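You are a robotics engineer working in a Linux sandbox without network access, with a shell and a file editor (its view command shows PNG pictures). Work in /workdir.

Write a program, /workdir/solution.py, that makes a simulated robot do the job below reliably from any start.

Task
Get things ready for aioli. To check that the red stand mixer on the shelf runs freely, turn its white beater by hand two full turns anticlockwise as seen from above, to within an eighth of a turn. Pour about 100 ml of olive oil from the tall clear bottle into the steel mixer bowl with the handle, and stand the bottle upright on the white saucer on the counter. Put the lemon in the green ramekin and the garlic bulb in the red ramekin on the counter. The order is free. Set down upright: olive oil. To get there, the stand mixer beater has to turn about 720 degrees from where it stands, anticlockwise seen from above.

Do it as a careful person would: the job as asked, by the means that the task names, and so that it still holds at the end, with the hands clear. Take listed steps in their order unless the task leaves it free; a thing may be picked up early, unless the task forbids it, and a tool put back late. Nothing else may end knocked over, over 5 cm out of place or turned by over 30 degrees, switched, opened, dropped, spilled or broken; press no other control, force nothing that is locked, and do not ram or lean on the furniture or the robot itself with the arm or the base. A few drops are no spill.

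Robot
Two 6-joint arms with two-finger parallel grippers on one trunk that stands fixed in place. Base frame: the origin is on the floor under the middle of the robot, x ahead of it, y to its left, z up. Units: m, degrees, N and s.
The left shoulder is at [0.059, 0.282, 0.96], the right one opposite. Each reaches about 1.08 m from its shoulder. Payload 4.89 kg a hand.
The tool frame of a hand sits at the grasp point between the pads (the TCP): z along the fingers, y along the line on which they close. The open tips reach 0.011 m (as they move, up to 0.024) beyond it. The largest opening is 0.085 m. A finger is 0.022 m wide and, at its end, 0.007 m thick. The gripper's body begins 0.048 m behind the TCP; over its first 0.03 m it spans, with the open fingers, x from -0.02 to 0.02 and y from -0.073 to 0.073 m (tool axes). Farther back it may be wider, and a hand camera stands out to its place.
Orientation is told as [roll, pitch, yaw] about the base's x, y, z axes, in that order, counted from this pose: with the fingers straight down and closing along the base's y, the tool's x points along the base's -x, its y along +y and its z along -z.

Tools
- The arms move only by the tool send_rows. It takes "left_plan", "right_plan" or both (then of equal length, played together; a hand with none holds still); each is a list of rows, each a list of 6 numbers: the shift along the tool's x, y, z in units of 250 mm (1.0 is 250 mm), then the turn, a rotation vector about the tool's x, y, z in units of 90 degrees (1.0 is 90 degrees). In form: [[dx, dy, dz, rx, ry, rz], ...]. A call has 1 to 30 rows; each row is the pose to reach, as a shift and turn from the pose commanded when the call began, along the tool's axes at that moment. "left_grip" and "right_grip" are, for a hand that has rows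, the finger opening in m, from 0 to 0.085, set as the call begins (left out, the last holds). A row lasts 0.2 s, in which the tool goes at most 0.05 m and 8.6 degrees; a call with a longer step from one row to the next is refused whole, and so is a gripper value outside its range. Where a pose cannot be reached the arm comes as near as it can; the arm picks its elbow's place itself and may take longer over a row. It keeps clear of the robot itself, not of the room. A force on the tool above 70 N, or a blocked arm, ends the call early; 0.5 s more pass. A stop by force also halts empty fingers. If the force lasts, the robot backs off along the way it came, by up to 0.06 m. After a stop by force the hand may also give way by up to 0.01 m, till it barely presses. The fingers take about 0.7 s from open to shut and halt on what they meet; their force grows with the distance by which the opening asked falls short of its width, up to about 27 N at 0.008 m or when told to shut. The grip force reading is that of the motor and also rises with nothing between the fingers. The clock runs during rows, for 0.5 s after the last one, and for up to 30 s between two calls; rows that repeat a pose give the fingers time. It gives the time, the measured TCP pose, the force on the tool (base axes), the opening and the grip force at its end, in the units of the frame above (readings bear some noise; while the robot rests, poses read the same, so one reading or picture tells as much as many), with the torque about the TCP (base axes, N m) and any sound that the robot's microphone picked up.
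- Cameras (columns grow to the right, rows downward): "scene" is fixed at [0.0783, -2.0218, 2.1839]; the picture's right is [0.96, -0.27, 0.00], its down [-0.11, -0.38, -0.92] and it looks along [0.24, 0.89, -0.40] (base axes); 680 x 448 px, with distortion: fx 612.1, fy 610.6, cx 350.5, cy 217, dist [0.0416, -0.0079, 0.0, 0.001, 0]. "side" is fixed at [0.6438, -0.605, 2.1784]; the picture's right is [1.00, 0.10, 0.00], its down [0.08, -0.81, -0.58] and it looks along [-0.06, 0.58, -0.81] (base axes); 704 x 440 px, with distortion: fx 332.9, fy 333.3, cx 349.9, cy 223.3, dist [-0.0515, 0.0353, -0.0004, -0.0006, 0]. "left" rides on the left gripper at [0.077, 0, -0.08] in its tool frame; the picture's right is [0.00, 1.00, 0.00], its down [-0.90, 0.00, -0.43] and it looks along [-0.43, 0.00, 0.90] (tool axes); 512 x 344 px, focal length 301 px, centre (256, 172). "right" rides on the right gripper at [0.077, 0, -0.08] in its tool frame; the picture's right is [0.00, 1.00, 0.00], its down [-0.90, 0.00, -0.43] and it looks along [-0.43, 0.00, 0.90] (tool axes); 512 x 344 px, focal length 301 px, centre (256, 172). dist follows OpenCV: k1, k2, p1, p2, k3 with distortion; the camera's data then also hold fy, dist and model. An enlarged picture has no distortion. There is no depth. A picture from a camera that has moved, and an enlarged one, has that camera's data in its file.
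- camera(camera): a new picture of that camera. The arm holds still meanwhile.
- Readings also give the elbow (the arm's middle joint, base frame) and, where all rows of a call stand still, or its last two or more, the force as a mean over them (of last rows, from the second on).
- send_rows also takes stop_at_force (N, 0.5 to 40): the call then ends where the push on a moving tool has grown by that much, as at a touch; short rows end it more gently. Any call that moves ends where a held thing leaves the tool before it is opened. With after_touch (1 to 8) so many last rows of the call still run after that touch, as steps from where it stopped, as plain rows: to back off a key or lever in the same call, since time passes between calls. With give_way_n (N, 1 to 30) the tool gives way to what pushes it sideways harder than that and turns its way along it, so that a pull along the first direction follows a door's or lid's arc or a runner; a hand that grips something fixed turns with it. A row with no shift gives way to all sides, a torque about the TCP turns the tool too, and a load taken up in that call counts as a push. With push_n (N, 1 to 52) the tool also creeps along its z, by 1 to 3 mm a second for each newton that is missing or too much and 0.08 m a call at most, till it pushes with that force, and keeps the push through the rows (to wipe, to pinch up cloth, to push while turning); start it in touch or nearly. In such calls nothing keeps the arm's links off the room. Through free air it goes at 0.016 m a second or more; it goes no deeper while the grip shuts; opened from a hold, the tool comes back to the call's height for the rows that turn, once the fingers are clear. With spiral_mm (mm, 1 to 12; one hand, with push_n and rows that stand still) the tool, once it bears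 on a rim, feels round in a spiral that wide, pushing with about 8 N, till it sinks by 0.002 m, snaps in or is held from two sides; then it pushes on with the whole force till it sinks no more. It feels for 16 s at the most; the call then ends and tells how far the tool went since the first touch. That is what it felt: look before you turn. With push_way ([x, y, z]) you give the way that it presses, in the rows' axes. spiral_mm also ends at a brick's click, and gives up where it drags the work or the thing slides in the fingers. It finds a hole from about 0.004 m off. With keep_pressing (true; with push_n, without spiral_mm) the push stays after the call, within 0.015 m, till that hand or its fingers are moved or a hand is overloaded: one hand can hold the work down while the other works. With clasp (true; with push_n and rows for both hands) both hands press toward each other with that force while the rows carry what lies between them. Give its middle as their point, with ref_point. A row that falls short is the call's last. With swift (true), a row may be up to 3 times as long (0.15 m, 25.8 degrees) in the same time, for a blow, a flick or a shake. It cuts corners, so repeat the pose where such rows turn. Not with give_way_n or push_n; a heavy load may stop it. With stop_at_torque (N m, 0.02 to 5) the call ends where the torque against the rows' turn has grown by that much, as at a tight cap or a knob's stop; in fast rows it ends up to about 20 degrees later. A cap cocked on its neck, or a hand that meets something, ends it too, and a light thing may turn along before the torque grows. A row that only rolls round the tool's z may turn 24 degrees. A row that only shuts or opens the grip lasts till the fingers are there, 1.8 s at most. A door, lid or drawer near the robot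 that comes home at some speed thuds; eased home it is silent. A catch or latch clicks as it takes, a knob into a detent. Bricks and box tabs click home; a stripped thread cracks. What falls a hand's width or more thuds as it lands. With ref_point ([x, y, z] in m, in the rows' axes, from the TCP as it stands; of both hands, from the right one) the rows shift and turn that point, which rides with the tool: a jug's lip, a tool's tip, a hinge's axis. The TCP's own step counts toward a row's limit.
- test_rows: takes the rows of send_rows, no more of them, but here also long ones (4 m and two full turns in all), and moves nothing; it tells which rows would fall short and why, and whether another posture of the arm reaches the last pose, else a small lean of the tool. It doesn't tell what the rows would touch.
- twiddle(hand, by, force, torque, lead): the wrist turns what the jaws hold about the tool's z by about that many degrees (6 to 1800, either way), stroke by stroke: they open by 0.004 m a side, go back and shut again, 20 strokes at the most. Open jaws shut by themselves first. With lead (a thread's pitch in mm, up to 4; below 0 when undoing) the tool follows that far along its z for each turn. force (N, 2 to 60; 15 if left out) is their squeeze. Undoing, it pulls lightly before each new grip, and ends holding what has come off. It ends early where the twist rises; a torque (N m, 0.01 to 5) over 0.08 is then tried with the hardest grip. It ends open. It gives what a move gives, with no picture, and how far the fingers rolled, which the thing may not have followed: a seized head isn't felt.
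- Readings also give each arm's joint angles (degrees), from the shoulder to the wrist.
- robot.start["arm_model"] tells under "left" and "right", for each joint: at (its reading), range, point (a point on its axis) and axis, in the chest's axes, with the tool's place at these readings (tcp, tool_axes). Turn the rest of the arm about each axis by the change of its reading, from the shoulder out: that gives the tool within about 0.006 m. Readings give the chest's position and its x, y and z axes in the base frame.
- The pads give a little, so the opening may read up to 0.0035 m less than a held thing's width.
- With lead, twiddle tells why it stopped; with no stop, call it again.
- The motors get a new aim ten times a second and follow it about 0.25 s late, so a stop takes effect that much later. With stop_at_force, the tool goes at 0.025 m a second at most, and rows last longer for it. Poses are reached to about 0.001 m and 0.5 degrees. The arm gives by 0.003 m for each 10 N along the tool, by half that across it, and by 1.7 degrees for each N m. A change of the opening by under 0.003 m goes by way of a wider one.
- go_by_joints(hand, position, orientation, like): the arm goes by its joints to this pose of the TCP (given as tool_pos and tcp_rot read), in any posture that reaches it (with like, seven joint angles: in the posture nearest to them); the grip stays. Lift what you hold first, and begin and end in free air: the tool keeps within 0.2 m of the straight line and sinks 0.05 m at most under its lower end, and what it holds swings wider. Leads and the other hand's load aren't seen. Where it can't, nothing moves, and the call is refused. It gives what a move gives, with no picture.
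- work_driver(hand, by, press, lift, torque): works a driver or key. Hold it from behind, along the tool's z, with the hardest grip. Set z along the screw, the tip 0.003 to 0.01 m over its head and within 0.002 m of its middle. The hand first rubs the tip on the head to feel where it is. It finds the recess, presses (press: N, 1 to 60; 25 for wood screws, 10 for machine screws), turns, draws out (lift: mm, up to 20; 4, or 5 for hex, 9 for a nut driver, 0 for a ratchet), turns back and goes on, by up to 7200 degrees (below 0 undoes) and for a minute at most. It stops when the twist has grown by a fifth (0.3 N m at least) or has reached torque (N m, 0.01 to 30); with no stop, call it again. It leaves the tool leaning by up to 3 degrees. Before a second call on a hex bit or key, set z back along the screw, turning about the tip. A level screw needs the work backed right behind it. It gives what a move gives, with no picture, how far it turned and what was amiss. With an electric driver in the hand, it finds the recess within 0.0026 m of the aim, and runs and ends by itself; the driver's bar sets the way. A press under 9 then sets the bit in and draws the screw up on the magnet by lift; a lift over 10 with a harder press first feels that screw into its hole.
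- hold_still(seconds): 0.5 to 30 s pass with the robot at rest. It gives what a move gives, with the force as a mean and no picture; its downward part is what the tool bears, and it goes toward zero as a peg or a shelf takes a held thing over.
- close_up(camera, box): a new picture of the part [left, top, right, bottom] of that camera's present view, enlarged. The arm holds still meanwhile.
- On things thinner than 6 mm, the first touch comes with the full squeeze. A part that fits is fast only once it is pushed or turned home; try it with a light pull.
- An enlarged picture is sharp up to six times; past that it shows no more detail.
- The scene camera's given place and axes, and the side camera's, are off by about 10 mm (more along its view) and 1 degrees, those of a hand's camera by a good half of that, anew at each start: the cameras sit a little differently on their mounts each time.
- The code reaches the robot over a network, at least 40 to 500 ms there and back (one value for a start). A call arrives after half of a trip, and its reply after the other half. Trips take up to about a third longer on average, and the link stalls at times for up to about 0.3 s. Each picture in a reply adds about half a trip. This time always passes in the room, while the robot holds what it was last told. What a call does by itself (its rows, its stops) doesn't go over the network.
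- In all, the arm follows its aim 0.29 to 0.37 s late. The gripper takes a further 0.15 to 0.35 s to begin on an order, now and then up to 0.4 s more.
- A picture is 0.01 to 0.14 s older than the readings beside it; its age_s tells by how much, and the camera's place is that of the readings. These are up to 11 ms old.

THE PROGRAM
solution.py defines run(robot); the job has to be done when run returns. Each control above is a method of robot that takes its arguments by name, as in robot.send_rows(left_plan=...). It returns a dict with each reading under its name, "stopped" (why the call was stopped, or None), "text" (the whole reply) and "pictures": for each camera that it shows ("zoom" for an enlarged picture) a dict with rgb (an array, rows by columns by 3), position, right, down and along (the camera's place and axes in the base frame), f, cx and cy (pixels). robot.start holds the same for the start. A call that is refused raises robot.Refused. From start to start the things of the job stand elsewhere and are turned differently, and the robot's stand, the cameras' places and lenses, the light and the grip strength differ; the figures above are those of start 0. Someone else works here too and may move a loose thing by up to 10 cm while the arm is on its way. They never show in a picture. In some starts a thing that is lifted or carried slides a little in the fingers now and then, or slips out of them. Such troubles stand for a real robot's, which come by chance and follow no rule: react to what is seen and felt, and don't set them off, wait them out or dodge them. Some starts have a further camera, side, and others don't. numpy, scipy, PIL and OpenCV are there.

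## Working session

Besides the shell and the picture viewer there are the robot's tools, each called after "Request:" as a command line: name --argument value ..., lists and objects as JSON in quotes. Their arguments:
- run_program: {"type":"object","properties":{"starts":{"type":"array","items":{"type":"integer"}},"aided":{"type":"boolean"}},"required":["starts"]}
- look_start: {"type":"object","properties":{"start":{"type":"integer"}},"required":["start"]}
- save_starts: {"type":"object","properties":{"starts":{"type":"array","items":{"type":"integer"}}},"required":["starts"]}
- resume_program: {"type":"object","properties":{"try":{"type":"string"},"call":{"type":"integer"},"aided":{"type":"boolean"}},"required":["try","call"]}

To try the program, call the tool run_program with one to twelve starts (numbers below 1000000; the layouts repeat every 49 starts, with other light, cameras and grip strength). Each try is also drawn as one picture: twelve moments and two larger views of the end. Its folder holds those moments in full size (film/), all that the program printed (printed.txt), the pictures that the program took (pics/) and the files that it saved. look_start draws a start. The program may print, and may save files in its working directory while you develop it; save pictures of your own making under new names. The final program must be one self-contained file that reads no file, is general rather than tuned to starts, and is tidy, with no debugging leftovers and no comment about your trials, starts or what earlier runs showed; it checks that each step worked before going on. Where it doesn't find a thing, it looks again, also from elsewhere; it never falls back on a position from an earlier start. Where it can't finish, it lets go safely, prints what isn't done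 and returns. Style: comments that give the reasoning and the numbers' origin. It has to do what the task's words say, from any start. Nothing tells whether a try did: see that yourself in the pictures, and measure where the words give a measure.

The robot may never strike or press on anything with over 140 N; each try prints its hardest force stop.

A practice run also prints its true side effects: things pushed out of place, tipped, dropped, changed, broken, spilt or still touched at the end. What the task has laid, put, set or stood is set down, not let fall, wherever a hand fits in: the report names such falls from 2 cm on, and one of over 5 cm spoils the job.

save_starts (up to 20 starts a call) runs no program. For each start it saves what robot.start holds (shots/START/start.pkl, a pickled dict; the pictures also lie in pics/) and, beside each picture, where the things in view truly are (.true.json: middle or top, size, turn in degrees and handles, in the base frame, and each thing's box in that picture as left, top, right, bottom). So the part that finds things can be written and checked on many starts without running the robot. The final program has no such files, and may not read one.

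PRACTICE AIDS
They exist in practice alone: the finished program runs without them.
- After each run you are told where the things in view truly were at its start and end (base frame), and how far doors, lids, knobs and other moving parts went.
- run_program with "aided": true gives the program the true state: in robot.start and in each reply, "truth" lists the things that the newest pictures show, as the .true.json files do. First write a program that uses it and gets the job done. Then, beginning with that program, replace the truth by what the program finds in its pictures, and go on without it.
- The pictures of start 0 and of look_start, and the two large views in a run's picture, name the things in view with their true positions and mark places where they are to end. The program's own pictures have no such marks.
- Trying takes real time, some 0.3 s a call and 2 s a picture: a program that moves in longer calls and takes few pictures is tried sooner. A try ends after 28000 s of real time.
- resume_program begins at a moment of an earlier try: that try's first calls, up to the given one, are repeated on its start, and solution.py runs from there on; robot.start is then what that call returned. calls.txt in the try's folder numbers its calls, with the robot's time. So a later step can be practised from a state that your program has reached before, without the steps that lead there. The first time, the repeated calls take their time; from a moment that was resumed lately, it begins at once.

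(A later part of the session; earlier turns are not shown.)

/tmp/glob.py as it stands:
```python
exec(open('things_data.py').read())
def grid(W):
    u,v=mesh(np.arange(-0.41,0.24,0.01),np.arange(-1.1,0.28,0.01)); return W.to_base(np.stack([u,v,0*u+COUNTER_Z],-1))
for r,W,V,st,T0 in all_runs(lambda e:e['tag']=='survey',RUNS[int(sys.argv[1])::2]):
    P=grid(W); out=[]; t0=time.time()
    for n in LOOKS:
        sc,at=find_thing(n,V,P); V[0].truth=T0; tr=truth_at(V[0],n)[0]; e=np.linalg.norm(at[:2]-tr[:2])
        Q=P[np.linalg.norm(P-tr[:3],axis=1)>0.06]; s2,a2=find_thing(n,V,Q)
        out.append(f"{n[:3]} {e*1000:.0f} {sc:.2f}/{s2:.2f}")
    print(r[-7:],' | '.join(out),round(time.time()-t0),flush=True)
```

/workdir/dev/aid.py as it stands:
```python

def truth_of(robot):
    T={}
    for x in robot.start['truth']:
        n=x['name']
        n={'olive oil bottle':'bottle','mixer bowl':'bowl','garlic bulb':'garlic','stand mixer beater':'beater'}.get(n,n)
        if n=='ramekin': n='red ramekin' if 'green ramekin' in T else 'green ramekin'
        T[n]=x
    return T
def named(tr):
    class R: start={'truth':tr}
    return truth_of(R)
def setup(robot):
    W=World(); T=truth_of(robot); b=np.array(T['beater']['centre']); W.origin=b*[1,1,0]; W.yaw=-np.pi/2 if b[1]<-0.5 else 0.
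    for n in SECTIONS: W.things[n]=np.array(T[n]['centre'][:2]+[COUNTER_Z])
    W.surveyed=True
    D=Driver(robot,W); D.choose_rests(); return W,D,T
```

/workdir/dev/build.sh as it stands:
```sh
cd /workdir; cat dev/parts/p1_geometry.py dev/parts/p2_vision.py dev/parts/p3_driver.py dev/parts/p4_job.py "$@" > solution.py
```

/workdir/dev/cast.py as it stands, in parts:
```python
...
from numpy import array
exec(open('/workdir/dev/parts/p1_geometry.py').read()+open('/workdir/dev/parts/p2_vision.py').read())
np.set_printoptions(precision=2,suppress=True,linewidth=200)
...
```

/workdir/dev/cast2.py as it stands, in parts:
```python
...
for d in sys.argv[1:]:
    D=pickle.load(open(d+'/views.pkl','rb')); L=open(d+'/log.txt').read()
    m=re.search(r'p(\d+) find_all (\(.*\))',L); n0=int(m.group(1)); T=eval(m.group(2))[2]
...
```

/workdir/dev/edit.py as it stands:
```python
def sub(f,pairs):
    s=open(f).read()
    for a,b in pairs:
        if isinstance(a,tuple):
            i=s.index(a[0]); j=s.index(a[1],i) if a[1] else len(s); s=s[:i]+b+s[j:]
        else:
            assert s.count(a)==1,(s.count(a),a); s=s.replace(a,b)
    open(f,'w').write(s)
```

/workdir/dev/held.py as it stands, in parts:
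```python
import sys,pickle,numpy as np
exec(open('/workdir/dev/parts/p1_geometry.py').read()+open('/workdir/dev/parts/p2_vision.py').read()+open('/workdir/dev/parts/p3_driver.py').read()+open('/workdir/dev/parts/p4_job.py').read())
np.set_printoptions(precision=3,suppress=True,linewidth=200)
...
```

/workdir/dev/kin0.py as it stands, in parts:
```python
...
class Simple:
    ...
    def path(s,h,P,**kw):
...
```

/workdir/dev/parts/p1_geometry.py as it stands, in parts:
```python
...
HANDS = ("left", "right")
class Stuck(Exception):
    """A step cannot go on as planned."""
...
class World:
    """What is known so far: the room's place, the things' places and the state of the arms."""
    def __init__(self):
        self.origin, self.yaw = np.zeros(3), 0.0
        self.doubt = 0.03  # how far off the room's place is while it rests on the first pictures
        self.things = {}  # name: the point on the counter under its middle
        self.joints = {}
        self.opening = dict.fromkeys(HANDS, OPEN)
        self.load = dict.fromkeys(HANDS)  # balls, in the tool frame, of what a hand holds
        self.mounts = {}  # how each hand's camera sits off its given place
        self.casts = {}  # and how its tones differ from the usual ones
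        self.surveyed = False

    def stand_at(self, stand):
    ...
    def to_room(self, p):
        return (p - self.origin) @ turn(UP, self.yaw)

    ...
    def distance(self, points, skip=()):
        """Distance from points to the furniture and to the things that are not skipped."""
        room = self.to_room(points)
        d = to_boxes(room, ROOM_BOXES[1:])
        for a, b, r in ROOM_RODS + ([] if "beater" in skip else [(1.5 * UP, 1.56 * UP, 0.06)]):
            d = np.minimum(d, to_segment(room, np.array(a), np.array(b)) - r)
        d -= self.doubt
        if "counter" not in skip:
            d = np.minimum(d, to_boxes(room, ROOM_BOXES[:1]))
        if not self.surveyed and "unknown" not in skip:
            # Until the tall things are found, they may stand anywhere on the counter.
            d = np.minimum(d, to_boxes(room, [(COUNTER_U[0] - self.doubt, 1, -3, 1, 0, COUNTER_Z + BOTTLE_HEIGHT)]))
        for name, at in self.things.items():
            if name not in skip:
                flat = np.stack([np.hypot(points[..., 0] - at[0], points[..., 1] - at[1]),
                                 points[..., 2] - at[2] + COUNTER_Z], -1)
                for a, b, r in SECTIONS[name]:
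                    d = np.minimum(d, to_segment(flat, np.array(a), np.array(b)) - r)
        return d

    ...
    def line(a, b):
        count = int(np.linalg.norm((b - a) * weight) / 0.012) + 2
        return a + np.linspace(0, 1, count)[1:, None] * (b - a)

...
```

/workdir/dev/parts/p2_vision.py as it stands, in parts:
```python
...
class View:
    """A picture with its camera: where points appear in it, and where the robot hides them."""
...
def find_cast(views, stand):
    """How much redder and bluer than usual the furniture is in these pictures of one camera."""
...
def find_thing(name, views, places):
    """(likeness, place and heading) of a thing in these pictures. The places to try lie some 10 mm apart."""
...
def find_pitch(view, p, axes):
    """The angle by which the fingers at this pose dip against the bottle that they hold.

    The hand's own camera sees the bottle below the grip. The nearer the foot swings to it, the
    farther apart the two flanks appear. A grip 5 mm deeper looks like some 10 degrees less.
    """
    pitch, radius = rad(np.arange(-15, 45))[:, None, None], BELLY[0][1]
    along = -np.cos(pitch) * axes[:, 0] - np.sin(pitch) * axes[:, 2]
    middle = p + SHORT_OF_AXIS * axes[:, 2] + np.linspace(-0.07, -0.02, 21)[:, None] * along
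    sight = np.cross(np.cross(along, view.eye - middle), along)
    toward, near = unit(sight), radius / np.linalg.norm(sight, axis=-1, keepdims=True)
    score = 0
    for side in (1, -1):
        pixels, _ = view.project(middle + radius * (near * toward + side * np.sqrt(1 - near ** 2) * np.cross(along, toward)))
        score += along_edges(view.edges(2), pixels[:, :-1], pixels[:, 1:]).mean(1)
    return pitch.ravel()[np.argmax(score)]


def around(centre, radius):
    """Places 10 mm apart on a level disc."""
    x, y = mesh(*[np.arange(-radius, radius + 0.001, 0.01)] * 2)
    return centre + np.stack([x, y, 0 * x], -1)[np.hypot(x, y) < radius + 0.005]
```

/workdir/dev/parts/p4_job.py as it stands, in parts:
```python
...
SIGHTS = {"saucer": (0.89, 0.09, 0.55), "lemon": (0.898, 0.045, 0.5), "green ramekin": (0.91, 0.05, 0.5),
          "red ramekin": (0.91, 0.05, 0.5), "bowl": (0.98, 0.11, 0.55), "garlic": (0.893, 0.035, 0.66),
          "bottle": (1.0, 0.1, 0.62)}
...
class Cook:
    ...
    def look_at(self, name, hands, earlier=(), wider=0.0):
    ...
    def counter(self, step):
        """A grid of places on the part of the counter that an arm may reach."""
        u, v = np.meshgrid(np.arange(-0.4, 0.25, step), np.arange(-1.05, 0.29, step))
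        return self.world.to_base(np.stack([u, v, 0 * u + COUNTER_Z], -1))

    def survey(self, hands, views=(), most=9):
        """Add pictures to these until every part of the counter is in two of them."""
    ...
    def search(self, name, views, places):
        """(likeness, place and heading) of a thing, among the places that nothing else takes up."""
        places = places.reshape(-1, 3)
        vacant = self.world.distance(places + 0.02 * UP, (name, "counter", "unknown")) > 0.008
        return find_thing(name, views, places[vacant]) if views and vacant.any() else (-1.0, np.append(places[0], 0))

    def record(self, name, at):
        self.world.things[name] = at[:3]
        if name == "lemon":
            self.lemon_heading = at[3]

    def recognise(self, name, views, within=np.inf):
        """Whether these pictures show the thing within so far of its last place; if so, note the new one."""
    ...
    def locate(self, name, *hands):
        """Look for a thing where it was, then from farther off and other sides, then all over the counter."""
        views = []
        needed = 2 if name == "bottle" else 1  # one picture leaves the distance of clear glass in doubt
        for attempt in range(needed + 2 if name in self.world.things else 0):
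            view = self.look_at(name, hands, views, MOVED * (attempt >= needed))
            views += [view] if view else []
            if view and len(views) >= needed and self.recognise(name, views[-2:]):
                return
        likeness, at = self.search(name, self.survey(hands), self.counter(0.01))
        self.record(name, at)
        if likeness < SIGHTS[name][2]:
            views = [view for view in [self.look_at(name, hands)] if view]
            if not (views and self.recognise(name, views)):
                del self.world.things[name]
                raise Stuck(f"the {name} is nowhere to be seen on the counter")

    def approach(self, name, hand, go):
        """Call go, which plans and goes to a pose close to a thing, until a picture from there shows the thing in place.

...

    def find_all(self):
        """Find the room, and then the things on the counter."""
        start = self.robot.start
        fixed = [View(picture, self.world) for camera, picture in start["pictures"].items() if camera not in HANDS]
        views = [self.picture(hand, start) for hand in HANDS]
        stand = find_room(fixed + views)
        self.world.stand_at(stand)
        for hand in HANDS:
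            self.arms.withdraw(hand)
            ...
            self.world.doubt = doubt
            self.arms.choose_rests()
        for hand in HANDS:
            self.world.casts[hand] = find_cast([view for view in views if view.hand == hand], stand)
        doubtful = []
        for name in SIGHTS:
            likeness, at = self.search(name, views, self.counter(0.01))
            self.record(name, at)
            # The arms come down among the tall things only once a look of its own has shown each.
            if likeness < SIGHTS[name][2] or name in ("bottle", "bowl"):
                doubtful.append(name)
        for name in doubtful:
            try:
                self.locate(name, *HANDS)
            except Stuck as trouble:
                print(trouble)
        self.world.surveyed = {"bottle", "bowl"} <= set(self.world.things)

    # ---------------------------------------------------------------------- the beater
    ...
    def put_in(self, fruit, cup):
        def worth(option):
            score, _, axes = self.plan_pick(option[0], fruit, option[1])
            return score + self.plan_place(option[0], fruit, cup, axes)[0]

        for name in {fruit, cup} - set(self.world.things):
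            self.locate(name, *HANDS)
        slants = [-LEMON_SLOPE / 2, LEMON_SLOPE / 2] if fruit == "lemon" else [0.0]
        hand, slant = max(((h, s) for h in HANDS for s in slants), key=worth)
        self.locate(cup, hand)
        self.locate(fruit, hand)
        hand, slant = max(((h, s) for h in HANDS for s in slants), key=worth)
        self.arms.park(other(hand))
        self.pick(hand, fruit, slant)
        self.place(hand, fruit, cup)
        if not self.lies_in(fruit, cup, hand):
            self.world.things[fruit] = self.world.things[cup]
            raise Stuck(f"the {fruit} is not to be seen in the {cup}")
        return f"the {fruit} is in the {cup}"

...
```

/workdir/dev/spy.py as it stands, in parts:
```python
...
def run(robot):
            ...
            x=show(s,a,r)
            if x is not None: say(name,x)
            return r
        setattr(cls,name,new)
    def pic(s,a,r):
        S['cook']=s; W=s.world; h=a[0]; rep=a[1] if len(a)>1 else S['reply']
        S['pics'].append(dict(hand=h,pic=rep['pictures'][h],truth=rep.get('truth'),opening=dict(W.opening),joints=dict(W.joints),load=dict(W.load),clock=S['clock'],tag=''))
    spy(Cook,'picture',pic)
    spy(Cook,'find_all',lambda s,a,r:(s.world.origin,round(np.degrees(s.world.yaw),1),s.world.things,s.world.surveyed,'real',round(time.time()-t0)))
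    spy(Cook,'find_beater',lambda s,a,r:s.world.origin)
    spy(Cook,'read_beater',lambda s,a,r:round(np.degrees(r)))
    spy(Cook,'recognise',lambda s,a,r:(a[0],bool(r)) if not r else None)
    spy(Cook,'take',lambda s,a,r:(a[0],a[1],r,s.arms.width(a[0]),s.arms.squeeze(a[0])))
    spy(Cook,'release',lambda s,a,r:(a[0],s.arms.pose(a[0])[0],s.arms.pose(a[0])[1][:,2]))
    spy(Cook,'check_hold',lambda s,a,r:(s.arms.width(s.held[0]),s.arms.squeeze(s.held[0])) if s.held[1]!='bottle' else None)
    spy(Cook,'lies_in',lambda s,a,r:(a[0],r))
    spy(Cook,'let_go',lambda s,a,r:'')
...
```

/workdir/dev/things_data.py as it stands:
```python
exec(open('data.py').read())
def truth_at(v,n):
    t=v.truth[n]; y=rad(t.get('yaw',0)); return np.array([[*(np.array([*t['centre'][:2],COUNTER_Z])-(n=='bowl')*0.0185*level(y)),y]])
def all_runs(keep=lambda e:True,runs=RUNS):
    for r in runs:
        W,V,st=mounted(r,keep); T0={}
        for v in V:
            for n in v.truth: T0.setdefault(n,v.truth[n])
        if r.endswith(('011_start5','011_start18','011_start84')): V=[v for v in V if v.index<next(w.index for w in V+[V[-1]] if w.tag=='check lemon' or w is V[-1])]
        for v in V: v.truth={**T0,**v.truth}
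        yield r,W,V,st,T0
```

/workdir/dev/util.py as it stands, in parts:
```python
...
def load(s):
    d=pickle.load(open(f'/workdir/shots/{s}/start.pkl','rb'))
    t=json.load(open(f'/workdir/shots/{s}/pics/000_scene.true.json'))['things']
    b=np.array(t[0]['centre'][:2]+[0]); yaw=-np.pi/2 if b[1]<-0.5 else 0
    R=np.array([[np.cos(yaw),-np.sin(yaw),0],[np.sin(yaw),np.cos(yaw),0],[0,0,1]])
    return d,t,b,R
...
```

View /tmp/a.png

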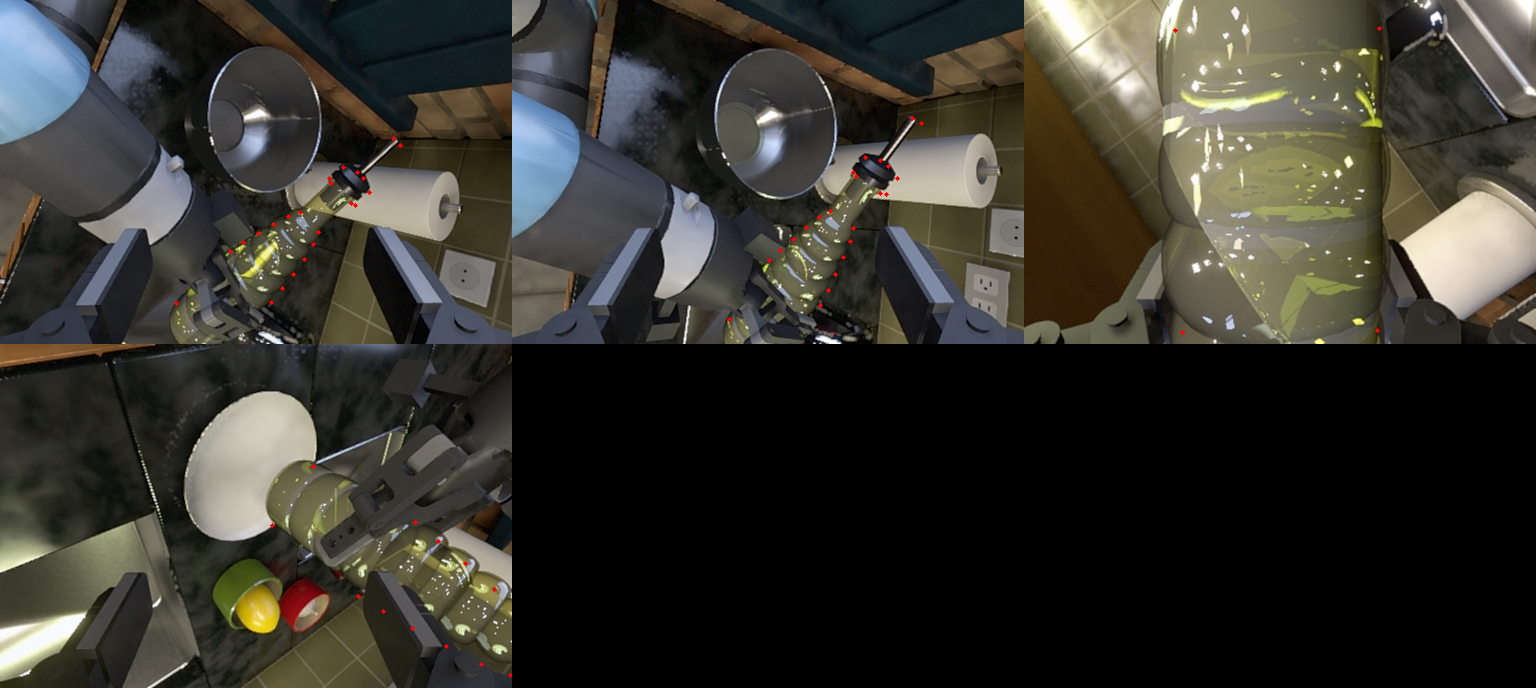

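```bash
cd /workdir/dev; export OMP_NUM_THREADS=1; python3 - <<'EOF'
from edit import sub
sub('parts/p2_vision.py',[("A grip 5 mm deeper looks like some 10 degrees less.","Each millimetre of a deeper grip looks like a degree less.")])
import glob,re,numpy as np
S={}
for d in sorted(glob.glob('../runs/018_*')+glob.glob('../runs/02[01]_*')):
    L=open(d+'/log.txt').read(); after=L[L.index('find_all'):]
    for m in re.finditer(r'find ([a-z ]+) (\d) 9 ([-\d.]+) \[\s*(\S+)\s+(\S+)\s+(\S+)',after):
        n=m.group(1)+(' on saucer' if float(m.group(6))>.875 and m.group(1)=='bottle' else '')+' '+m.group(2); S.setdefault(n,[]).append(float(m.group(3)))
    for m in re.finditer(r'find beater (\d) (\d+) ([-\d.]+)',after): S.setdefault('beater '+m.group(1),[]).append(float(m.group(3)))
for n,v in sorted(S.items()): print(n,len(v),np.sort(v)[:9],np.median(v))
EOF
cat /tmp/c0.txt | tail -1
```

```text
beater 1 144 [0.5  0.55 0.55 0.55 0.57 0.62 0.73 0.73 0.73] 0.77
beater 2 27 [0.49 0.51 0.52 0.58 0.81 0.81 0.82 0.82 0.83] 0.84
bottle 1 46 [0.11 0.26 0.26 0.4  0.45 0.49 0.5  0.5  0.51] 0.62
bottle 2 42 [0.63 0.64 0.68 0.71 0.71 0.74 0.77 0.77 0.78] 0.815
bottle on saucer 2 34 [0.01 0.07 0.11 0.56 0.56 0.56 0.59 0.61 0.61] 0.65
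bowl 1 94 [0.21 0.26 0.39 0.49 0.6  0.62 0.63 0.64 0.66] 0.81
bowl 2 3 [0.49 0.54 0.75] 0.54
garlic 1 85 [0.09 0.09 0.28 0.33 0.35 0.4  0.42 0.44 0.53] 0.86
garlic 2 7 [0.08 0.14 0.2  0.29 0.45 0.55 0.65] 0.29
green ramekin 1 102 [0.55 0.61 0.65 0.65 0.65 0.67 0.68 0.69 0.69] 0.82
lemon 1 82 [0.05 0.05 0.25 0.26 0.29 0.56 0.57 0.57 0.61] 0.85
lemon 2 2 [0.05 0.14] 0.095
red ramekin 1 105 [0.78 0.8  0.81 0.82 0.84 0.85 0.85 0.86 0.86] 0.94
saucer 1 76 [0.44 0.51 0.54 0.58 0.71 0.72 0.72 0.73 0.73] 0.82
020_start135 1 0.89/0.24 0.82/0.19 0.79/0.16 0.91/0.17 0.85/0.28 0.44/0.45 0.82/0.50 [0.91 0.   0.88 0.03] [-0.02  0.1 ] [-0.06 -0.02]
```

```bash
cd /workdir/dev; export OMP_NUM_THREADS=1; grep -E "find beater [12] [0-9]+ 0\.[0-6]" ../runs/0{18,20}_*/log.txt | cut -c1-120; cat > cast3.py <<'EOF'
import sys,pickle,glob,re,os,numpy as np
from numpy import array
exec(''.join(open(f).read() for f in sorted(glob.glob('/workdir/dev/parts/p*.py'))))
np.set_printoptions(precision=2,suppress=True,linewidth=200)
for d in sys.argv[1:]:
    D=pickle.load(open(d+'/views.pkl','rb')); L=open(d+'/log.txt').read(); line=[]
    for use in (0,1):
        W=World(); W.mounts=D['mounts']; W.origin,W.yaw=D['origin'],D['yaw']; W.doubt=0; W.surveyed=True
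        stand=np.append(W.to_room(np.zeros(3))[:2],-W.yaw); V=[]
        for e in D['log']:
            W.opening,W.joints,W.load=e['opening'],e['joints'],e['load']; V.append(View(e['pic'],W,e['hand']))
        ns=int(re.search(r'p(\d+)   find saucer',L).group(1))+1
        if use:
            for h in HANDS: W.casts[h]=find_cast([v for v in V[:ns] if v.hand==h],stand)
        r=[]
        for m in re.finditer(r'p(\d+)   find beater (\d)',L):
            i,k=int(m.group(1)),int(m.group(2)); r.append(find_thing('beater',V[i+1-k:i+1],W.origin[None])[0])
        m=list(re.finditer(r'p(\d+)   find bottle 2 9 \S+ \[\s*(\S+)\s+(\S+)\s+(\S+)',L))[-1]; i=int(m.group(1))
        b=find_thing('bottle',V[i-1:i+1],around(np.array([float(x) for x in m.groups()[1:]]),.01))[0]
        line.append(f'beater min {min(r,default=0):.2f} bottle {b:.2f}')
    print(os.path.basename(d),line,flush=True)
EOF
(python3 - ../runs/018_* < cast3.py > /tmp/c0.txt 2>&1 &); python3 - ../runs/020_* < cast3.py; sleep 15; cat /tmp/c0.txt
```

```text
../runs/018_start127/log.txt:100s c24 p11   find beater 2 97 0.51 [0.855 0.319 0.    1.58 ] err -1
../runs/018_start127/log.txt:104s c26 p12   find beater 2 97 0.49 [0.851 0.321 0.    1.529] err -1
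../runs/018_start127/log.txt:112s c28 p13   find beater 2 97 0.52 [0.854 0.32  0.    1.57 ] err -1
../runs/018_start127/log.txt:115s c30 p14   find beater 2 97 0.58 [ 0.854  0.319 -0.     1.573] err -1
../runs/018_start127/log.txt:124s c33 p15   find beater 1 1 0.5 [ 0.85   0.319 -0.     1.554] err -1
../runs/018_start127/log.txt:136s c39 p16   find beater 1 1 0.55 [ 0.854  0.319 -0.     2.319] err -1
../runs/018_start127/log.txt:153s c45 p17   find beater 1 1 0.55 [ 0.854  0.319 -0.     2.308] err -1
../runs/018_start127/log.txt:170s c51 p18   find beater 1 1 0.62 [ 0.854  0.319 -0.     2.372] err -1
../runs/018_start127/log.txt:187s c57 p19   find beater 1 1 0.57 [ 0.854  0.319 -0.     2.308] err -1
../runs/018_start127/log.txt:203s c63 p20   find beater 1 1 0.55 [ 0.849  0.319 -0.     1.609] err -1
020_start115 ['beater min 0.74 bottle 0.68', 'beater min 0.74 bottle 0.66']
020_start128 ['beater min 0.76 bottle 0.66', 'beater min 0.76 bottle 0.66']
020_start129 ['beater min 0.76 bottle 0.56', 'beater min 0.76 bottle 0.58']
020_start130 ['beater min 0.77 bottle 0.72', 'beater min 0.77 bottle 0.71']
020_start131 ['beater min 0.76 bottle 0.65', 'beater min 0.76 bottle 0.64']
020_start132 ['beater min 0.77 bottle 0.71', 'beater min 0.77 bottle 0.72']
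020_start134 ['beater min 0.75 bottle 0.63', 'beater min 0.77 bottle 0.62']
020_start135 ['beater min 0.74 bottle 0.75', 'beater min 0.74 bottle 0.75']
020_start136 ['beater min 0.76 bottle 0.59', 'beater min 0.76 bottle 0.60']
020_start137 ['beater min 0.76 bottle 0.61', 'beater min 0.76 bottle 0.62']
020_start142 ['beater min 0.77 bottle 0.67', 'beater min 0.77 bottle 0.67']
020_start176 ['beater min 0.76 bottle 0.65', 'beater min 0.77 bottle 0.66']
018_start104 ['beater min 0.77 bottle 0.63', 'beater min 0.77 bottle 0.63']
018_start114 ['beater min 0.76 bottle 0.56', 'beater min 0.76 bottle 0.56']
018_start117 ['beater min 0.76 bottle 0.62', 'beater min 0.76 bottle 0.63']
018_start119 ['beater min 0.75 bottle 0.68', 'beater min 0.75 bottle 0.69']
018_start120 ['beater min 0.77 bottle 0.75', 'beater min 0.77 bottle 0.75']
018_start122 ['beater min 0.77 bottle 0.78', 'beater min 0.77 bottle 0.81']
018_start123 ['beater min 0.73 bottle 0.70', 'beater min 0.74 bottle 0.68']
018_start125 ['beater min 0.76 bottle 0.82', 'beater min 0.77 bottle 0.81']
018_start126 ['beater min 0.76 bottle 0.61', 'beater min 0.76 bottle 0.61']
018_start127 ['beater min 0.49 bottle 0.11', 'beater min 0.76 bottle 0.11']
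018_start14 ['beater min 0.76 bottle 0.64', 'beater min 0.76 bottle 0.65']
018_start9 ['beater min 0.73 bottle 0.79', 'beater min 0.73 bottle 0.79']
```

```bash
cd /workdir; for d in runs/011_start23 runs/012_start72 runs/015_start23 runs/016_start23 runs/017_start23; do echo "== $d"; head -c 1800 $d/printed.txt; ls $d/pics | wc -l; done; ls shots/23/pics; python3 -c "
import pickle,json
d=pickle.load(open('shots/23/start.pkl','rb')); print({k:v for k,v in d.items() if k.startswith('left')})
print([t for t in json.load(open('shots/23/pics/000_scene.true.json'))['things'] if 'bowl' in t['name']])"; tail -45 runs/017_start23/solution.py
```

```text
== runs/011_start23
   moved bowl [0.414 0.407 0.948] -> [0.315 0.408 0.95 ] 4 t 13.0  dist [0.22, 0.7]
   moved bowl [0.318 0.411 0.949] -> [0.408 0.414 1.33 ] 42 t 37.8 survey dist [0.35, 0.7]
   moved bowl [0.407 0.416 1.333] -> [0.575 0.272 1.369] 47 t 55.6 survey dist [0.1, 0.71]
   moved bowl [0.575 0.272 1.368] -> [0.406 0.418 1.333] 43 t 59.8 survey dist [0.26, 0.61]
   moved bowl [0.407 0.417 1.334] -> [0.235 0.494 1.258] 21 t 69.1 survey dist [0.15, 0.71]
   moved bowl [0.235 0.494 1.259] -> [0.407 0.417 1.333] 43 t 72.6 survey dist [0.23, 0.79]
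   moved bowl [0.408 0.416 1.332] -> [0.312 0.407 1.24 ] 21 t 88.0 bottle dist [0.24, 0.71]
   moved bowl [0.311 0.407 1.239] -> [0.41  0.414 1.332] 44 t 90.8 bottle dist [0.13, 0.7]
   moved bowl [0.41  0.414 1.332] -> [0.4   0.395 1.326] 32 t 100.5 bowl dist [0.17, 0.71]
   moved bowl [0.4   0.394 1.326] -> [0.498 0.262 1.255] 11 t 104.4 bowl dist [0.04, 0.68]
   moved bowl [0.498 0.262 1.255] -> [0.585 0.237 1.321] 22 t 106.8 beater far dist [0.13, 0.57]
   stopped: stopped in row 7 (left hand): the force on the tool passed its limit at 76 N (the readings are from after the  106.8
Traceback (most recent call last):
  File "solution.py", line 517, in go
    self.travel(hand, self.world.joints[hand], q, lambda states: states,
    ~~~~~~~~~~~^^^^^^^^^^^^^^^^^^^^^^^^^^^^^^^^^^^^^^^^^^^^^^^^^^^^^^^^^
  File "solution.py", line 510, in travel
    raise Stuck(stopped)
<run_path>.Stuck: stopped in row 7 (left hand): the force on the tool passed its limit at 76 N (the readings are from after the stop); the commanded pose is now the measured one
None real 283 sim 10656
== runs/012_start72
Cannot go on: the left arm fell short of its goal
Not done: turn the beater
Not done: put the lemon in the green ramekin
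Not done: put the garlic in the red ramekin
Not done: pour the oil and stand the bottle on the saucer
8
== runs/015_start23
start [0.3275, 0.2856, 0.9644] [-0.1, 0.0, 0.0] 0.0466 0.0 [0.2, 0.4, -6.7] [-0.63, 0.52, 0.0] None [([0.369, 0.222, 1.022], 0), ([0.414, 0.405, 0.951], 4)]
still [0.327, 0.2851, 0.9626] [-0.8, 0.3, -0.2] 0.0477 0.1 [0.2, -0.5, -5.4] [-0.6, 0.42, -0.01] None [([0.369, 0.222, 1.022], 0), ([0.414, 0.405, 0.948], 3)]
up [0.3272, 0.2847, 0.9739] [-1.0, 0.6, -0.2] 0.049 0.1 [-0.3, 0.1, -5.8] [-0.62, 0.51, 0.0] None [([0.369, 0.222, 1.022], 0), ([0.414, 0.406, 0.96], 4)]
up [0.3272, 0.2852, 0.9855] [-1.2, 0.8, -0.1] 0.0504 0.0 [0.3, -0.1, -7.0] [-0.69, 0.55, 0.02] None [([0.369, 0.222, 1.022], 0), ([0.415, 0.407, 0.972], 4)]
up [0.3268, 0.285, 0.9984] [-1.0, 0.7, -0.1] 0.0515 0.0 [-0.4, 0.0, -5.5] [-0.66, 0.5, -0.03] None [([0.369, 0.222, 1.022], 0), ([0.414, 0.407, 0.985], 4)]
up [0.3262, 0.285, 1.0103] [-1.1, 0.8, -0.1] 0.0524 0.1 [0.4, 0.8, -5.6] [-0.65, 0.49, 0.03] None [([0.369, 0.222, 1.022], 0), ([0.414, 0.408, 0.998], 4)]
up [0.327, 0.285, 1.0225] [-1.1, 0.8, -0.1] 0.0533 0.1 [0.6, -0.5, -6.2] [-0.61, 0.53, 0.01] None [([0.369, 0.222, 1.022], 0), ([0.415, 0.408, 1.01], 4)]
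24
== runs/016_start23
shut [0.327, 0.2852, 0.9629] 0.0501 31.9 [0.3, -0.5, -6.2] [-0.63, 0.51, 0.0] None [([0.415, 0.407, 0.948], 4)]
wait [0.327, 0.2852, 0.9625] 0.0521 31.6 [-0.6, 0.4, -6.4] [-0.67, 0.5, -0.03] None [([0.415, 0.408, 0.949], 4)]
up [0.3271, 0.2851, 0.9747] 0.0527 31.7 [0.5, 0.7, -5.6] [-0.63, 0.48, -0.04] None [([0.415, 0.408, 0.962], 4)]
wait [0.327, 0.2851, 0.9746] 0.059 31.3 [-0.1, 0.3, -4.9] [-0.66, 0.51, 0.03] None [([0.417, 0.411, 0.967], 5)]
open [0.3269, 0.2844, 0.9728] 0.0624 0.1 [-0.4, -0.1, -5.9] [-0.68, 0.5, 0.03] None [([0.418, 0.412, 0.964], 5)]
wait [0.3272, 0.2849, 0.9732] 0.0685 0.1 [1.2, 0.6, -5.6] [-0.66, 0.52, -0.01] None [([0.419, 0.415, 0.968], 7)]
shut [0.3274, 0.2847, 0.9728] 0.0678 31.2 [-0.7, 0.6, -5.7] [-0.62, 0.47, -0.04] None [([0.42, 0.414, 0.966], 6)]
open [0.3274, 0.2845, 0.9729] 0.0678 0.0 [-0.6, -0.9, -5.8] [-0.64, 0.47, 0.0] None [([0.42, 0.414, 0.966], 6)]
shut [0.3273, 0.2847, 0.9727] 0.066 30.9 [0.9, 0.8, -7.3] [-0.93, 0.8, 0.14] None [([0.42, 0.413, 0.964], 5)]
open [0.3272, 0.2848, 0.9728] 0.0665 0.0 [-0.3, 0.7, -6.0] [-0.69, 0.57, 0.0] None [([0.421, 0.412, 0.964], 5)]
up [0.3274, 0.2856, 0.9869] 0.0665 0.0 [-0.3, 0.2, -5.0] [-0.68, 0.58, 0.02] None [([0.421, 0.413, 0.982], 6)]
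30
== runs/017_start23
up [0.3275, 0.2851, 0.9772] 0.048 0.0 [0.4, -0.4, -6.3] [-0.61, 0.53, 0.0] None
wait [0.3273, 0.2854, 0.9772] 0.0627 0.0 [-0.4, 0.9, -5.8] [-0.67, 0.51, -0.01] None
wait [0.3276, 0.2854, 0.9772] 0.0692 0.1 [0.0, -0.4, -6.2] [-0.64, 0.56, -0.01] None
wait [0.3274, 0.2854, 0.9772] 0.066 0.0 [1.9, 1.8, -8.4] [-1.69, 1.68, 0.59] None
wait [0.3273, 0.2854, 0.9773] 0.0639 0.0 [-0.3, 0.2, -5.0] [-0.7, 0.53, -0.02] None
wait [0.3273, 0.2854, 0.9772] 0.0606 0.1 [0.7, -0.1, -6.0] [-0.63, 0.56, -0.01] None
wait [0.3273, 0.2854, 0.9772] 0.0565 0.0 [-0.2, 0.2, -6.6] [-0.59, 0.56, 0.03] None
wait [0.3273, 0.2854, 0.9772] 0.0565 0.1 [-0.7, 0.0, -5.5] [-0.57, 0.62, 0.0] None
wait [0.329, 0.2845, 0.9879] 0.0377 0.1 [-1.2, -5.7, -4.2] [-0.06, 0.13, -0.21] stopped (left hand): the force on the tool passed its limit at 70 N (the readings are from after the stop); the commanded pose is now the measured one
wait [0.3333, 0.2871, 0.9959] 0.036 0.1 [0.0, -0.7, -0.6] [-0.08, 0.13, -0.01] stopped (left hand): the force on the tool passed its limit at 70 N (the readings are from after the stop); the commanded pose is now the measured one
back [0.3089, 0.2875, 0.9967] 0.036 0.0 [-0.5, -2.2, 1.9] [-0.21, -0.16, -0.18] None
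10
000_left.json
000_left.png
000_left.true.json
000_right.json
000_right.png
000_right.true.json
000_scene.json
000_scene.png
000_scene.true.json
000_side.json
000_side.png
000_side.true.json
{'left_tool_pos': [0.3275, 0.2856, 0.9644], 'left_tcp_rot': [-0.1, 0.0, 0.0], 'left_wrist_force': [0.2, 0.4, -6.7], 'left_ft_torque': [-0.63, 0.52, 0.0], 'left_gripper_width': 0.0466, 'left_finger_force': 0.0, 'left_joint angles': [0.0, -28.6, 0.0, 137.5, 108.9, 89.9, 0.0], 'left_elbow': [-0.1457, 0.4122, 1.3337]}
[{'name': 'mixer bowl', 'centre': [0.414, 0.405, 0.951], 'size': [0.237, 0.2, 0.15], 'yaw': 83.0, 'tilt': 4, 'foot_top_z': [0.867, 1.035], 'handles': [[0.428, 0.515, 0.982]], 'box': [282, 222, 327, 267]}]
import numpy as np
def run(robot):
    def show(t,r):
        print(t,r['left_tool_pos'],r['left_gripper_width'],r['left_finger_force'],r['left_wrist_force'],r['left_ft_torque'],r.get('stopped'))
    still=[[0]*6]*7
    show('up',robot.send_rows(left_plan=[[0,0,-0.012*(k+1),0,0,0] for k in range(5)],left_grip=0.085))
    for i in range(10):
        r=robot.hold_still(seconds=30); show('wait',r)
        if r['left_mean force'][2]>-2: break
    robot.close_up(camera='scene',box=[240,190,350,280])
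    show('back',robot.send_rows(left_plan=[[0.012*(k+1),0,0,0,0,0] for k in range(8)]))
```

View /workdir/runs/017_start23/film.png

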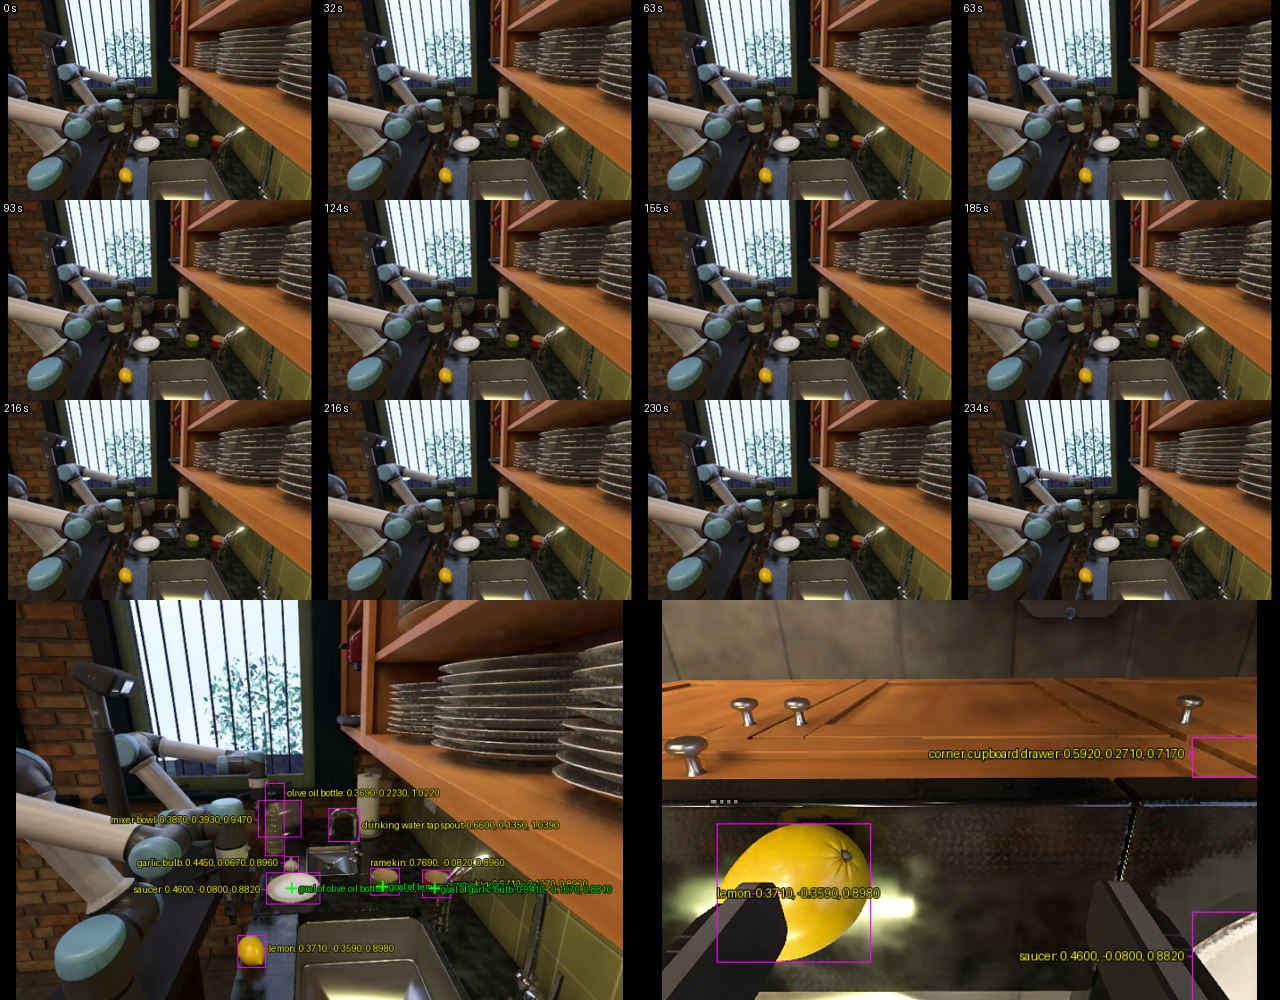

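```bash
cd /workdir/dev; export OMP_NUM_THREADS=1; python3 - <<'EOF'
from edit import sub
sub('parts/p1_geometry.py',[("""        self.surveyed = False
""","""        self.unseen = {"bottle", "bowl"}  # the tall things, until a look of its own has shown each
"""),
("""        if not self.surveyed and "unknown" not in skip:""","""        if self.unseen and "unknown" not in skip:""")])
sub('parts/p4_job.py',[
("""            if view and len(views) >= needed and self.recognise(name, views[-2:]):
                return
        likeness, at = self.search(name, self.survey(hands), self.counter(0.01))
        self.record(name, at)
        if likeness < SIGHTS[name][2]:
            views = [view for view in [self.look_at(name, hands)] if view]
            if not (views and self.recognise(name, views)):
                del self.world.things[name]
                raise Stuck(f"the {name} is nowhere to be seen on the counter")
""","""            if view and len(views) >= needed and self.recognise(name, views[-2:]):
                break
        else:
            likeness, at = self.search(name, self.survey(hands), self.counter(0.01))
            self.record(name, at)
            if likeness < SIGHTS[name][2]:
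                view = self.look_at(name, hands)
                if not (view and self.recognise(name, [view])):
                    del self.world.things[name]
                    raise Stuck(f"the {name} is nowhere to be seen on the counter")
        self.world.unseen.discard(name)
"""),
("""            # The arms come down among the tall things only once a look of its own has shown each.
            if likeness < SIGHTS[name][2] or name in ("bottle", "bowl"):
""","""            if likeness < SIGHTS[name][2] or name in self.world.unseen:
"""),
("""        self.world.surveyed = {"bottle", "bowl"} <= set(self.world.things)
""",""),
("""        for name in {fruit, cup} - set(self.world.things):
""","""        for name in sorted(self.world.unseen | ({fruit, cup} - set(self.world.things))):
""")])
EOF
grep -n surveyed *.py parts/*.py | cut -c1-140; sed -i 's/s\.world\.surveyed/s.world.unseen,s.world.casts/' spy.py; sed -i 's/\.surveyed *= *True/.unseen=set()/' fake.py lay.py res1.py cast*.py; cat fake.py
```

```text
aid.py:16:    W.surveyed=True
aided.py:57:        W.surveyed=True
cast.py:13:    W=World(); W.mounts=D['mounts']; W.origin,W.yaw=D['origin'],D['yaw']; W.doubt=0; W.things=dict(T); W.surveyed=True
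cast2.py:10:        W=World(); W.mounts=D['mounts']; W.origin,W.yaw=D['origin'],D['yaw']; W.doubt=0; W.surveyed=True
cast3.py:8:        W=World(); W.mounts=D['mounts']; W.origin,W.yaw=D['origin'],D['yaw']; W.doubt=0; W.surveyed=True
collect.py:14:                if s.world.surveyed: s.world.things[n]=np.array([c[0],c[1],COUNTER_Z])
collect.py:30:        W.surveyed=True
exp1.py:16:    W.surveyed=True
fake.py:74:        try: c=Cook(f); c.find_all(); r=c.world.surveyed
lay.py:10:    c=Cook(R); W=c.world; W.origin=b; W.yaw=-np.pi/2 if b[1]<-0.5 else 0.; W.doubt=0; W.surveyed=True; T=named(t)
res1.py:6:    W.origin,W.yaw,W.mounts=D['origin'],D['yaw'],D['mounts']; W.doubt=0; W.surveyed=True
spy.py:37:    spy(Cook,'find_all',lambda s,a,r:(s.world.origin,round(np.degrees(s.world.yaw),1),s.world.things,s.world.surveyed,'real',round
t1.py:5:W=World(); W.origin=np.array([.85,.27,0]); W.surveyed=True
"""Kinematic stand-in for the robot, to catch crashes without a run."""
import sys,json,pickle,numpy as np,os
exec(open('/workdir/solution.py').read()); exec(open('/workdir/dev/aid.py').read())
class Fake:
    class Refused(Exception): pass
    def __init__(s,n):
        s.start=pickle.load(open(f'/workdir/shots/{n}/start.pkl','rb')); s.truth=json.load(open(f'/workdir/shots/{n}/pics/000_scene.true.json'))['things']
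        have={(t['name'],tuple(t['centre'])) for t in s.truth}
        for f in('side','left','right'):
            for t in json.load(open(f'/workdir/shots/{n}/pics/000_{f}.true.json'))['things']:
                if (t['name'],tuple(t['centre'])) not in have: s.truth.append(t); have.add((t['name'],tuple(t['centre'])))
        s.start['truth']=s.truth; s.r=dict(s.start,stopped=None); s.T=named(s.truth); s.held={h:None for h in HANDS}; s.n=0
        s.pose={h:(np.array(s.r[h+'_tool_pos']),FINGERS_DOWN.copy()) for h in HANDS}; s.w=6.7
    def send_rows(s,**k):
        for h in HANDS:
            if h+'_plan' in k:
                rows=np.array(k[h+'_plan']); assert 1<=len(rows)<=30; p0,a0=s.pose[h]; pl,al=p0,a0
                for r in rows:
                    p=p0+a0@r[:3]*.25; a=a0@Rotation.from_rotvec(r[3:]*np.pi/2).as_matrix()
                    assert np.linalg.norm(p-pl)<=.05 and Rotation.from_matrix(al.T@a).magnitude()<=rad(8.6),'step'
                    pl,al=p,a
                    if np.isnan(inverse(h,p,a)[0]): s.n+=1
                s.pose[h]=p,a; s.r['clock']+=.2*len(rows)+.7; q=inverse(h,p,a)
                if not np.isnan(q[0]): s.r[h+'_joint angles']=list(np.insert(np.degrees(q),2,0))
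                s.r[h+'_tool_pos']=list(p); s.r[h+'_tcp_rot']=list(Rotation.from_matrix(a@FINGERS_DOWN).as_euler('xyz',degrees=True))
                if s.held[h]: n,off=s.held[h]; s.T[n]['centre']=list(p+a@off)
                if h+'_grip' in k:
                    g=k[h+'_grip']; assert 0<=g<=.085; s.held[h]=None
                    for n,w,d in(('lemon',.055,.02),('garlic',.055,.02),('bottle',.065,.08)):
                        if g<w and np.linalg.norm(p-s.T[n]['centre'])<d: g=w; s.held[h]=n,(s.T[n]['centre']-p)@a
                    s.r[h+'_gripper_width']=g; s.r[h+'_finger_force']=10*bool(s.held[h])
                if k.get('stop_at_force')==4 and s.held[h]: return dict(s.r,stopped='touch')
        s.T['beater']['now']=COOK[0].turned and np.degrees(COOK[0].turned)-90 or 0
        return dict(s.r)
    def hold_still(s,seconds):
        assert .5<=seconds<=30; s.r['clock']+=seconds+.3; return dict(s.r,**{h+'_mean force':[0,0,-(6.7-OIL_WEIGHT*4*COOK[0].run_time)] for h in HANDS})
    def camera(s,camera):
        p,a=s.pose[camera]; ax=CAMERA_AXES@a.T; s.T['beater']['now']=COOK[0].turned and np.degrees(COOK[0].turned)-90 or 0
        return dict(truth=s.truth,pictures={camera:dict(s.start['pictures'][camera],position=p+a@CAMERA_IN_TOOL,right=ax[0],down=ax[1],along=ax[2])})
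COOK=[0]; oi=Cook.__init__
def ni(s,r): oi(s,r); COOK[0]=s
Cook.__init__=ni
def find_pitch(*a): return COOK[0].pitch
def find_mount(v): return np.zeros(6)
def find_room(v,near=None):
    W=World(); b=np.array(f.T['beater']['centre']); W.origin=b*[1,1,0]; W.yaw=-np.pi/2 if b[1]<-0.5 else 0.; return np.array([*W.to_room(np.zeros(3))[:2],-W.yaw])+np.random.normal(0,1,3)*[.022,.022,.02]*(1.3 if near is None else .25)
def find_thing(name,views,places):
    t=f.T[name]; y=rad(t.get('yaw',0))
    if name=='beater': return .8,np.array([*t['centre'][:2],0,COOK[0].world.yaw+rad(90+t['now'])])
    return .8,np.array([*(np.array([*t['centre'][:2],places[0][2]])-(name=='bowl')*0.0185*level(y)),y])
View.share=lambda s,c:np.ones((344,512),'f4')
import time,warnings; warnings.simplefilter('ignore')
FAIL=[]; _fp=find_path
def find_path(*a):
    r=_fp(*a)
    if r is None: FAIL.append('x')
    return r
_tr=Driver.travel
def tr(s,*a,**k):
    try: _tr(s,*a,**k)
    except NoWay: FAIL.append('NOWAY'); raise
    if FAIL and FAIL[-1]=='x': FAIL.append('ok')
Driver.travel=tr
PL=[]; _pp=Cook.plan_pour
def pp(s,*a):
    r=_pp(s,*a)
    if s.held: PL.append(f'{a[0][0]} {1000*r[0]:.0f} {np.degrees(r[1]):.0f} {np.degrees(r[2]):.0f}')
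    return r
Cook.plan_pour=pp
os.makedirs('/tmp/fake',exist_ok=True); os.chdir('/tmp/fake')
for n in sys.argv[1:]:
    f=Fake(n); t0=time.time()
    if os.environ.get('FIRST'):
        try: c=Cook(f); c.find_all(); r=c.world.surveyed
        except Stuck as e: r=e
        print(n,r,f.n,round(time.time()-t0),FAIL,flush=True)
    else:
        import io,contextlib; o=io.StringIO()
        with contextlib.redirect_stdout(o): run(f)
        print(n,[l for l in o.getvalue().splitlines() if not l.startswith('Done')],f.n,round(time.time()-t0),FAIL,PL,flush=True); PL.clear()
    FAIL.clear()
```

```bash
cd /workdir/dev; export OMP_NUM_THREADS=1; sed -i 's/r=c.world.surveyed/r=c.world.unseen/' fake.py; sh build.sh; (python3 - 0 9 35 < fake.py > /tmp/f0.txt 2>&1 &); python3 - 14 17 44 < fake.py; sleep 5; cat /tmp/f0.txt
python3 - <<'EOF'
import ast,re,collections
s=open('/workdir/solution.py').read(); t=ast.parse(s)
loads=collections.Counter(n.id for n in ast.walk(t) if isinstance(n,ast.Name) and isinstance(n.ctx,ast.Load))
attrs=collections.Counter(n.attr for n in ast.walk(t) if isinstance(n,ast.Attribute) and isinstance(n.ctx,ast.Load))
for n in t.body:
    if isinstance(n,ast.Assign):
        for x in ast.walk(n.targets[0]):
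            if isinstance(x,ast.Name) and not loads[x.id]: print('unused',x.id)
for n in ast.walk(t):
    if isinstance(n,ast.FunctionDef):
        if not loads[n.name] and not attrs[n.name]: print('unused fn',n.name)
        st={x.id for x in ast.walk(n) if isinstance(x,ast.Name) and isinstance(x.ctx,ast.Store)}|{a.arg for a in n.args.args}
        ld={x.id for x in ast.walk(n) if isinstance(x,ast.Name) and isinstance(x.ctx,ast.Load)}
        if st-ld-{'_','self'}: print(n.name,st-ld-{'_','self'})
print('long',[(i+1,len(l)) for i,l in enumerate(s.splitlines()) if len(l)>120], len(s.splitlines()))
print([l for l in s.splitlines() if re.search(r'open\(|pickle|truth|trial|debug|TODO|earlier run|start [0-9]',l)])
EOF
```

```text
14 [] 0 21 [] ['r 19 85 -90', 'r 25 85 -90']
17 [] 0 22 [] ['l -3 100 -80', 'l -3 100 -80']
44 [] 0 21 ['x', 'ok'] ['l 3 -5 90', 'l 4 -5 90']
0 [] 0 21 [] ['l 23 5 85', 'l 23 5 85']
9 [] 0 24 ['x', 'ok'] ['l 28 -20 90', 'l 29 -20 90']
35 [] 0 20 [] ['r 9 -15 -90', 'r 12 -15 -90']
unused BOWL_RIM_Z
unused SAUCER_RIM_Z
unused RAMEKIN_RADIUS
unused fn run
unused fn __init__
unused fn __init__
unused fn __init__
unused fn __init__
long [(494, 127), (625, 123), (648, 121), (655, 129), (667, 121), (709, 130), (729, 125), (1144, 121), (1315, 126), (1452, 122)] 1655
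[]
```

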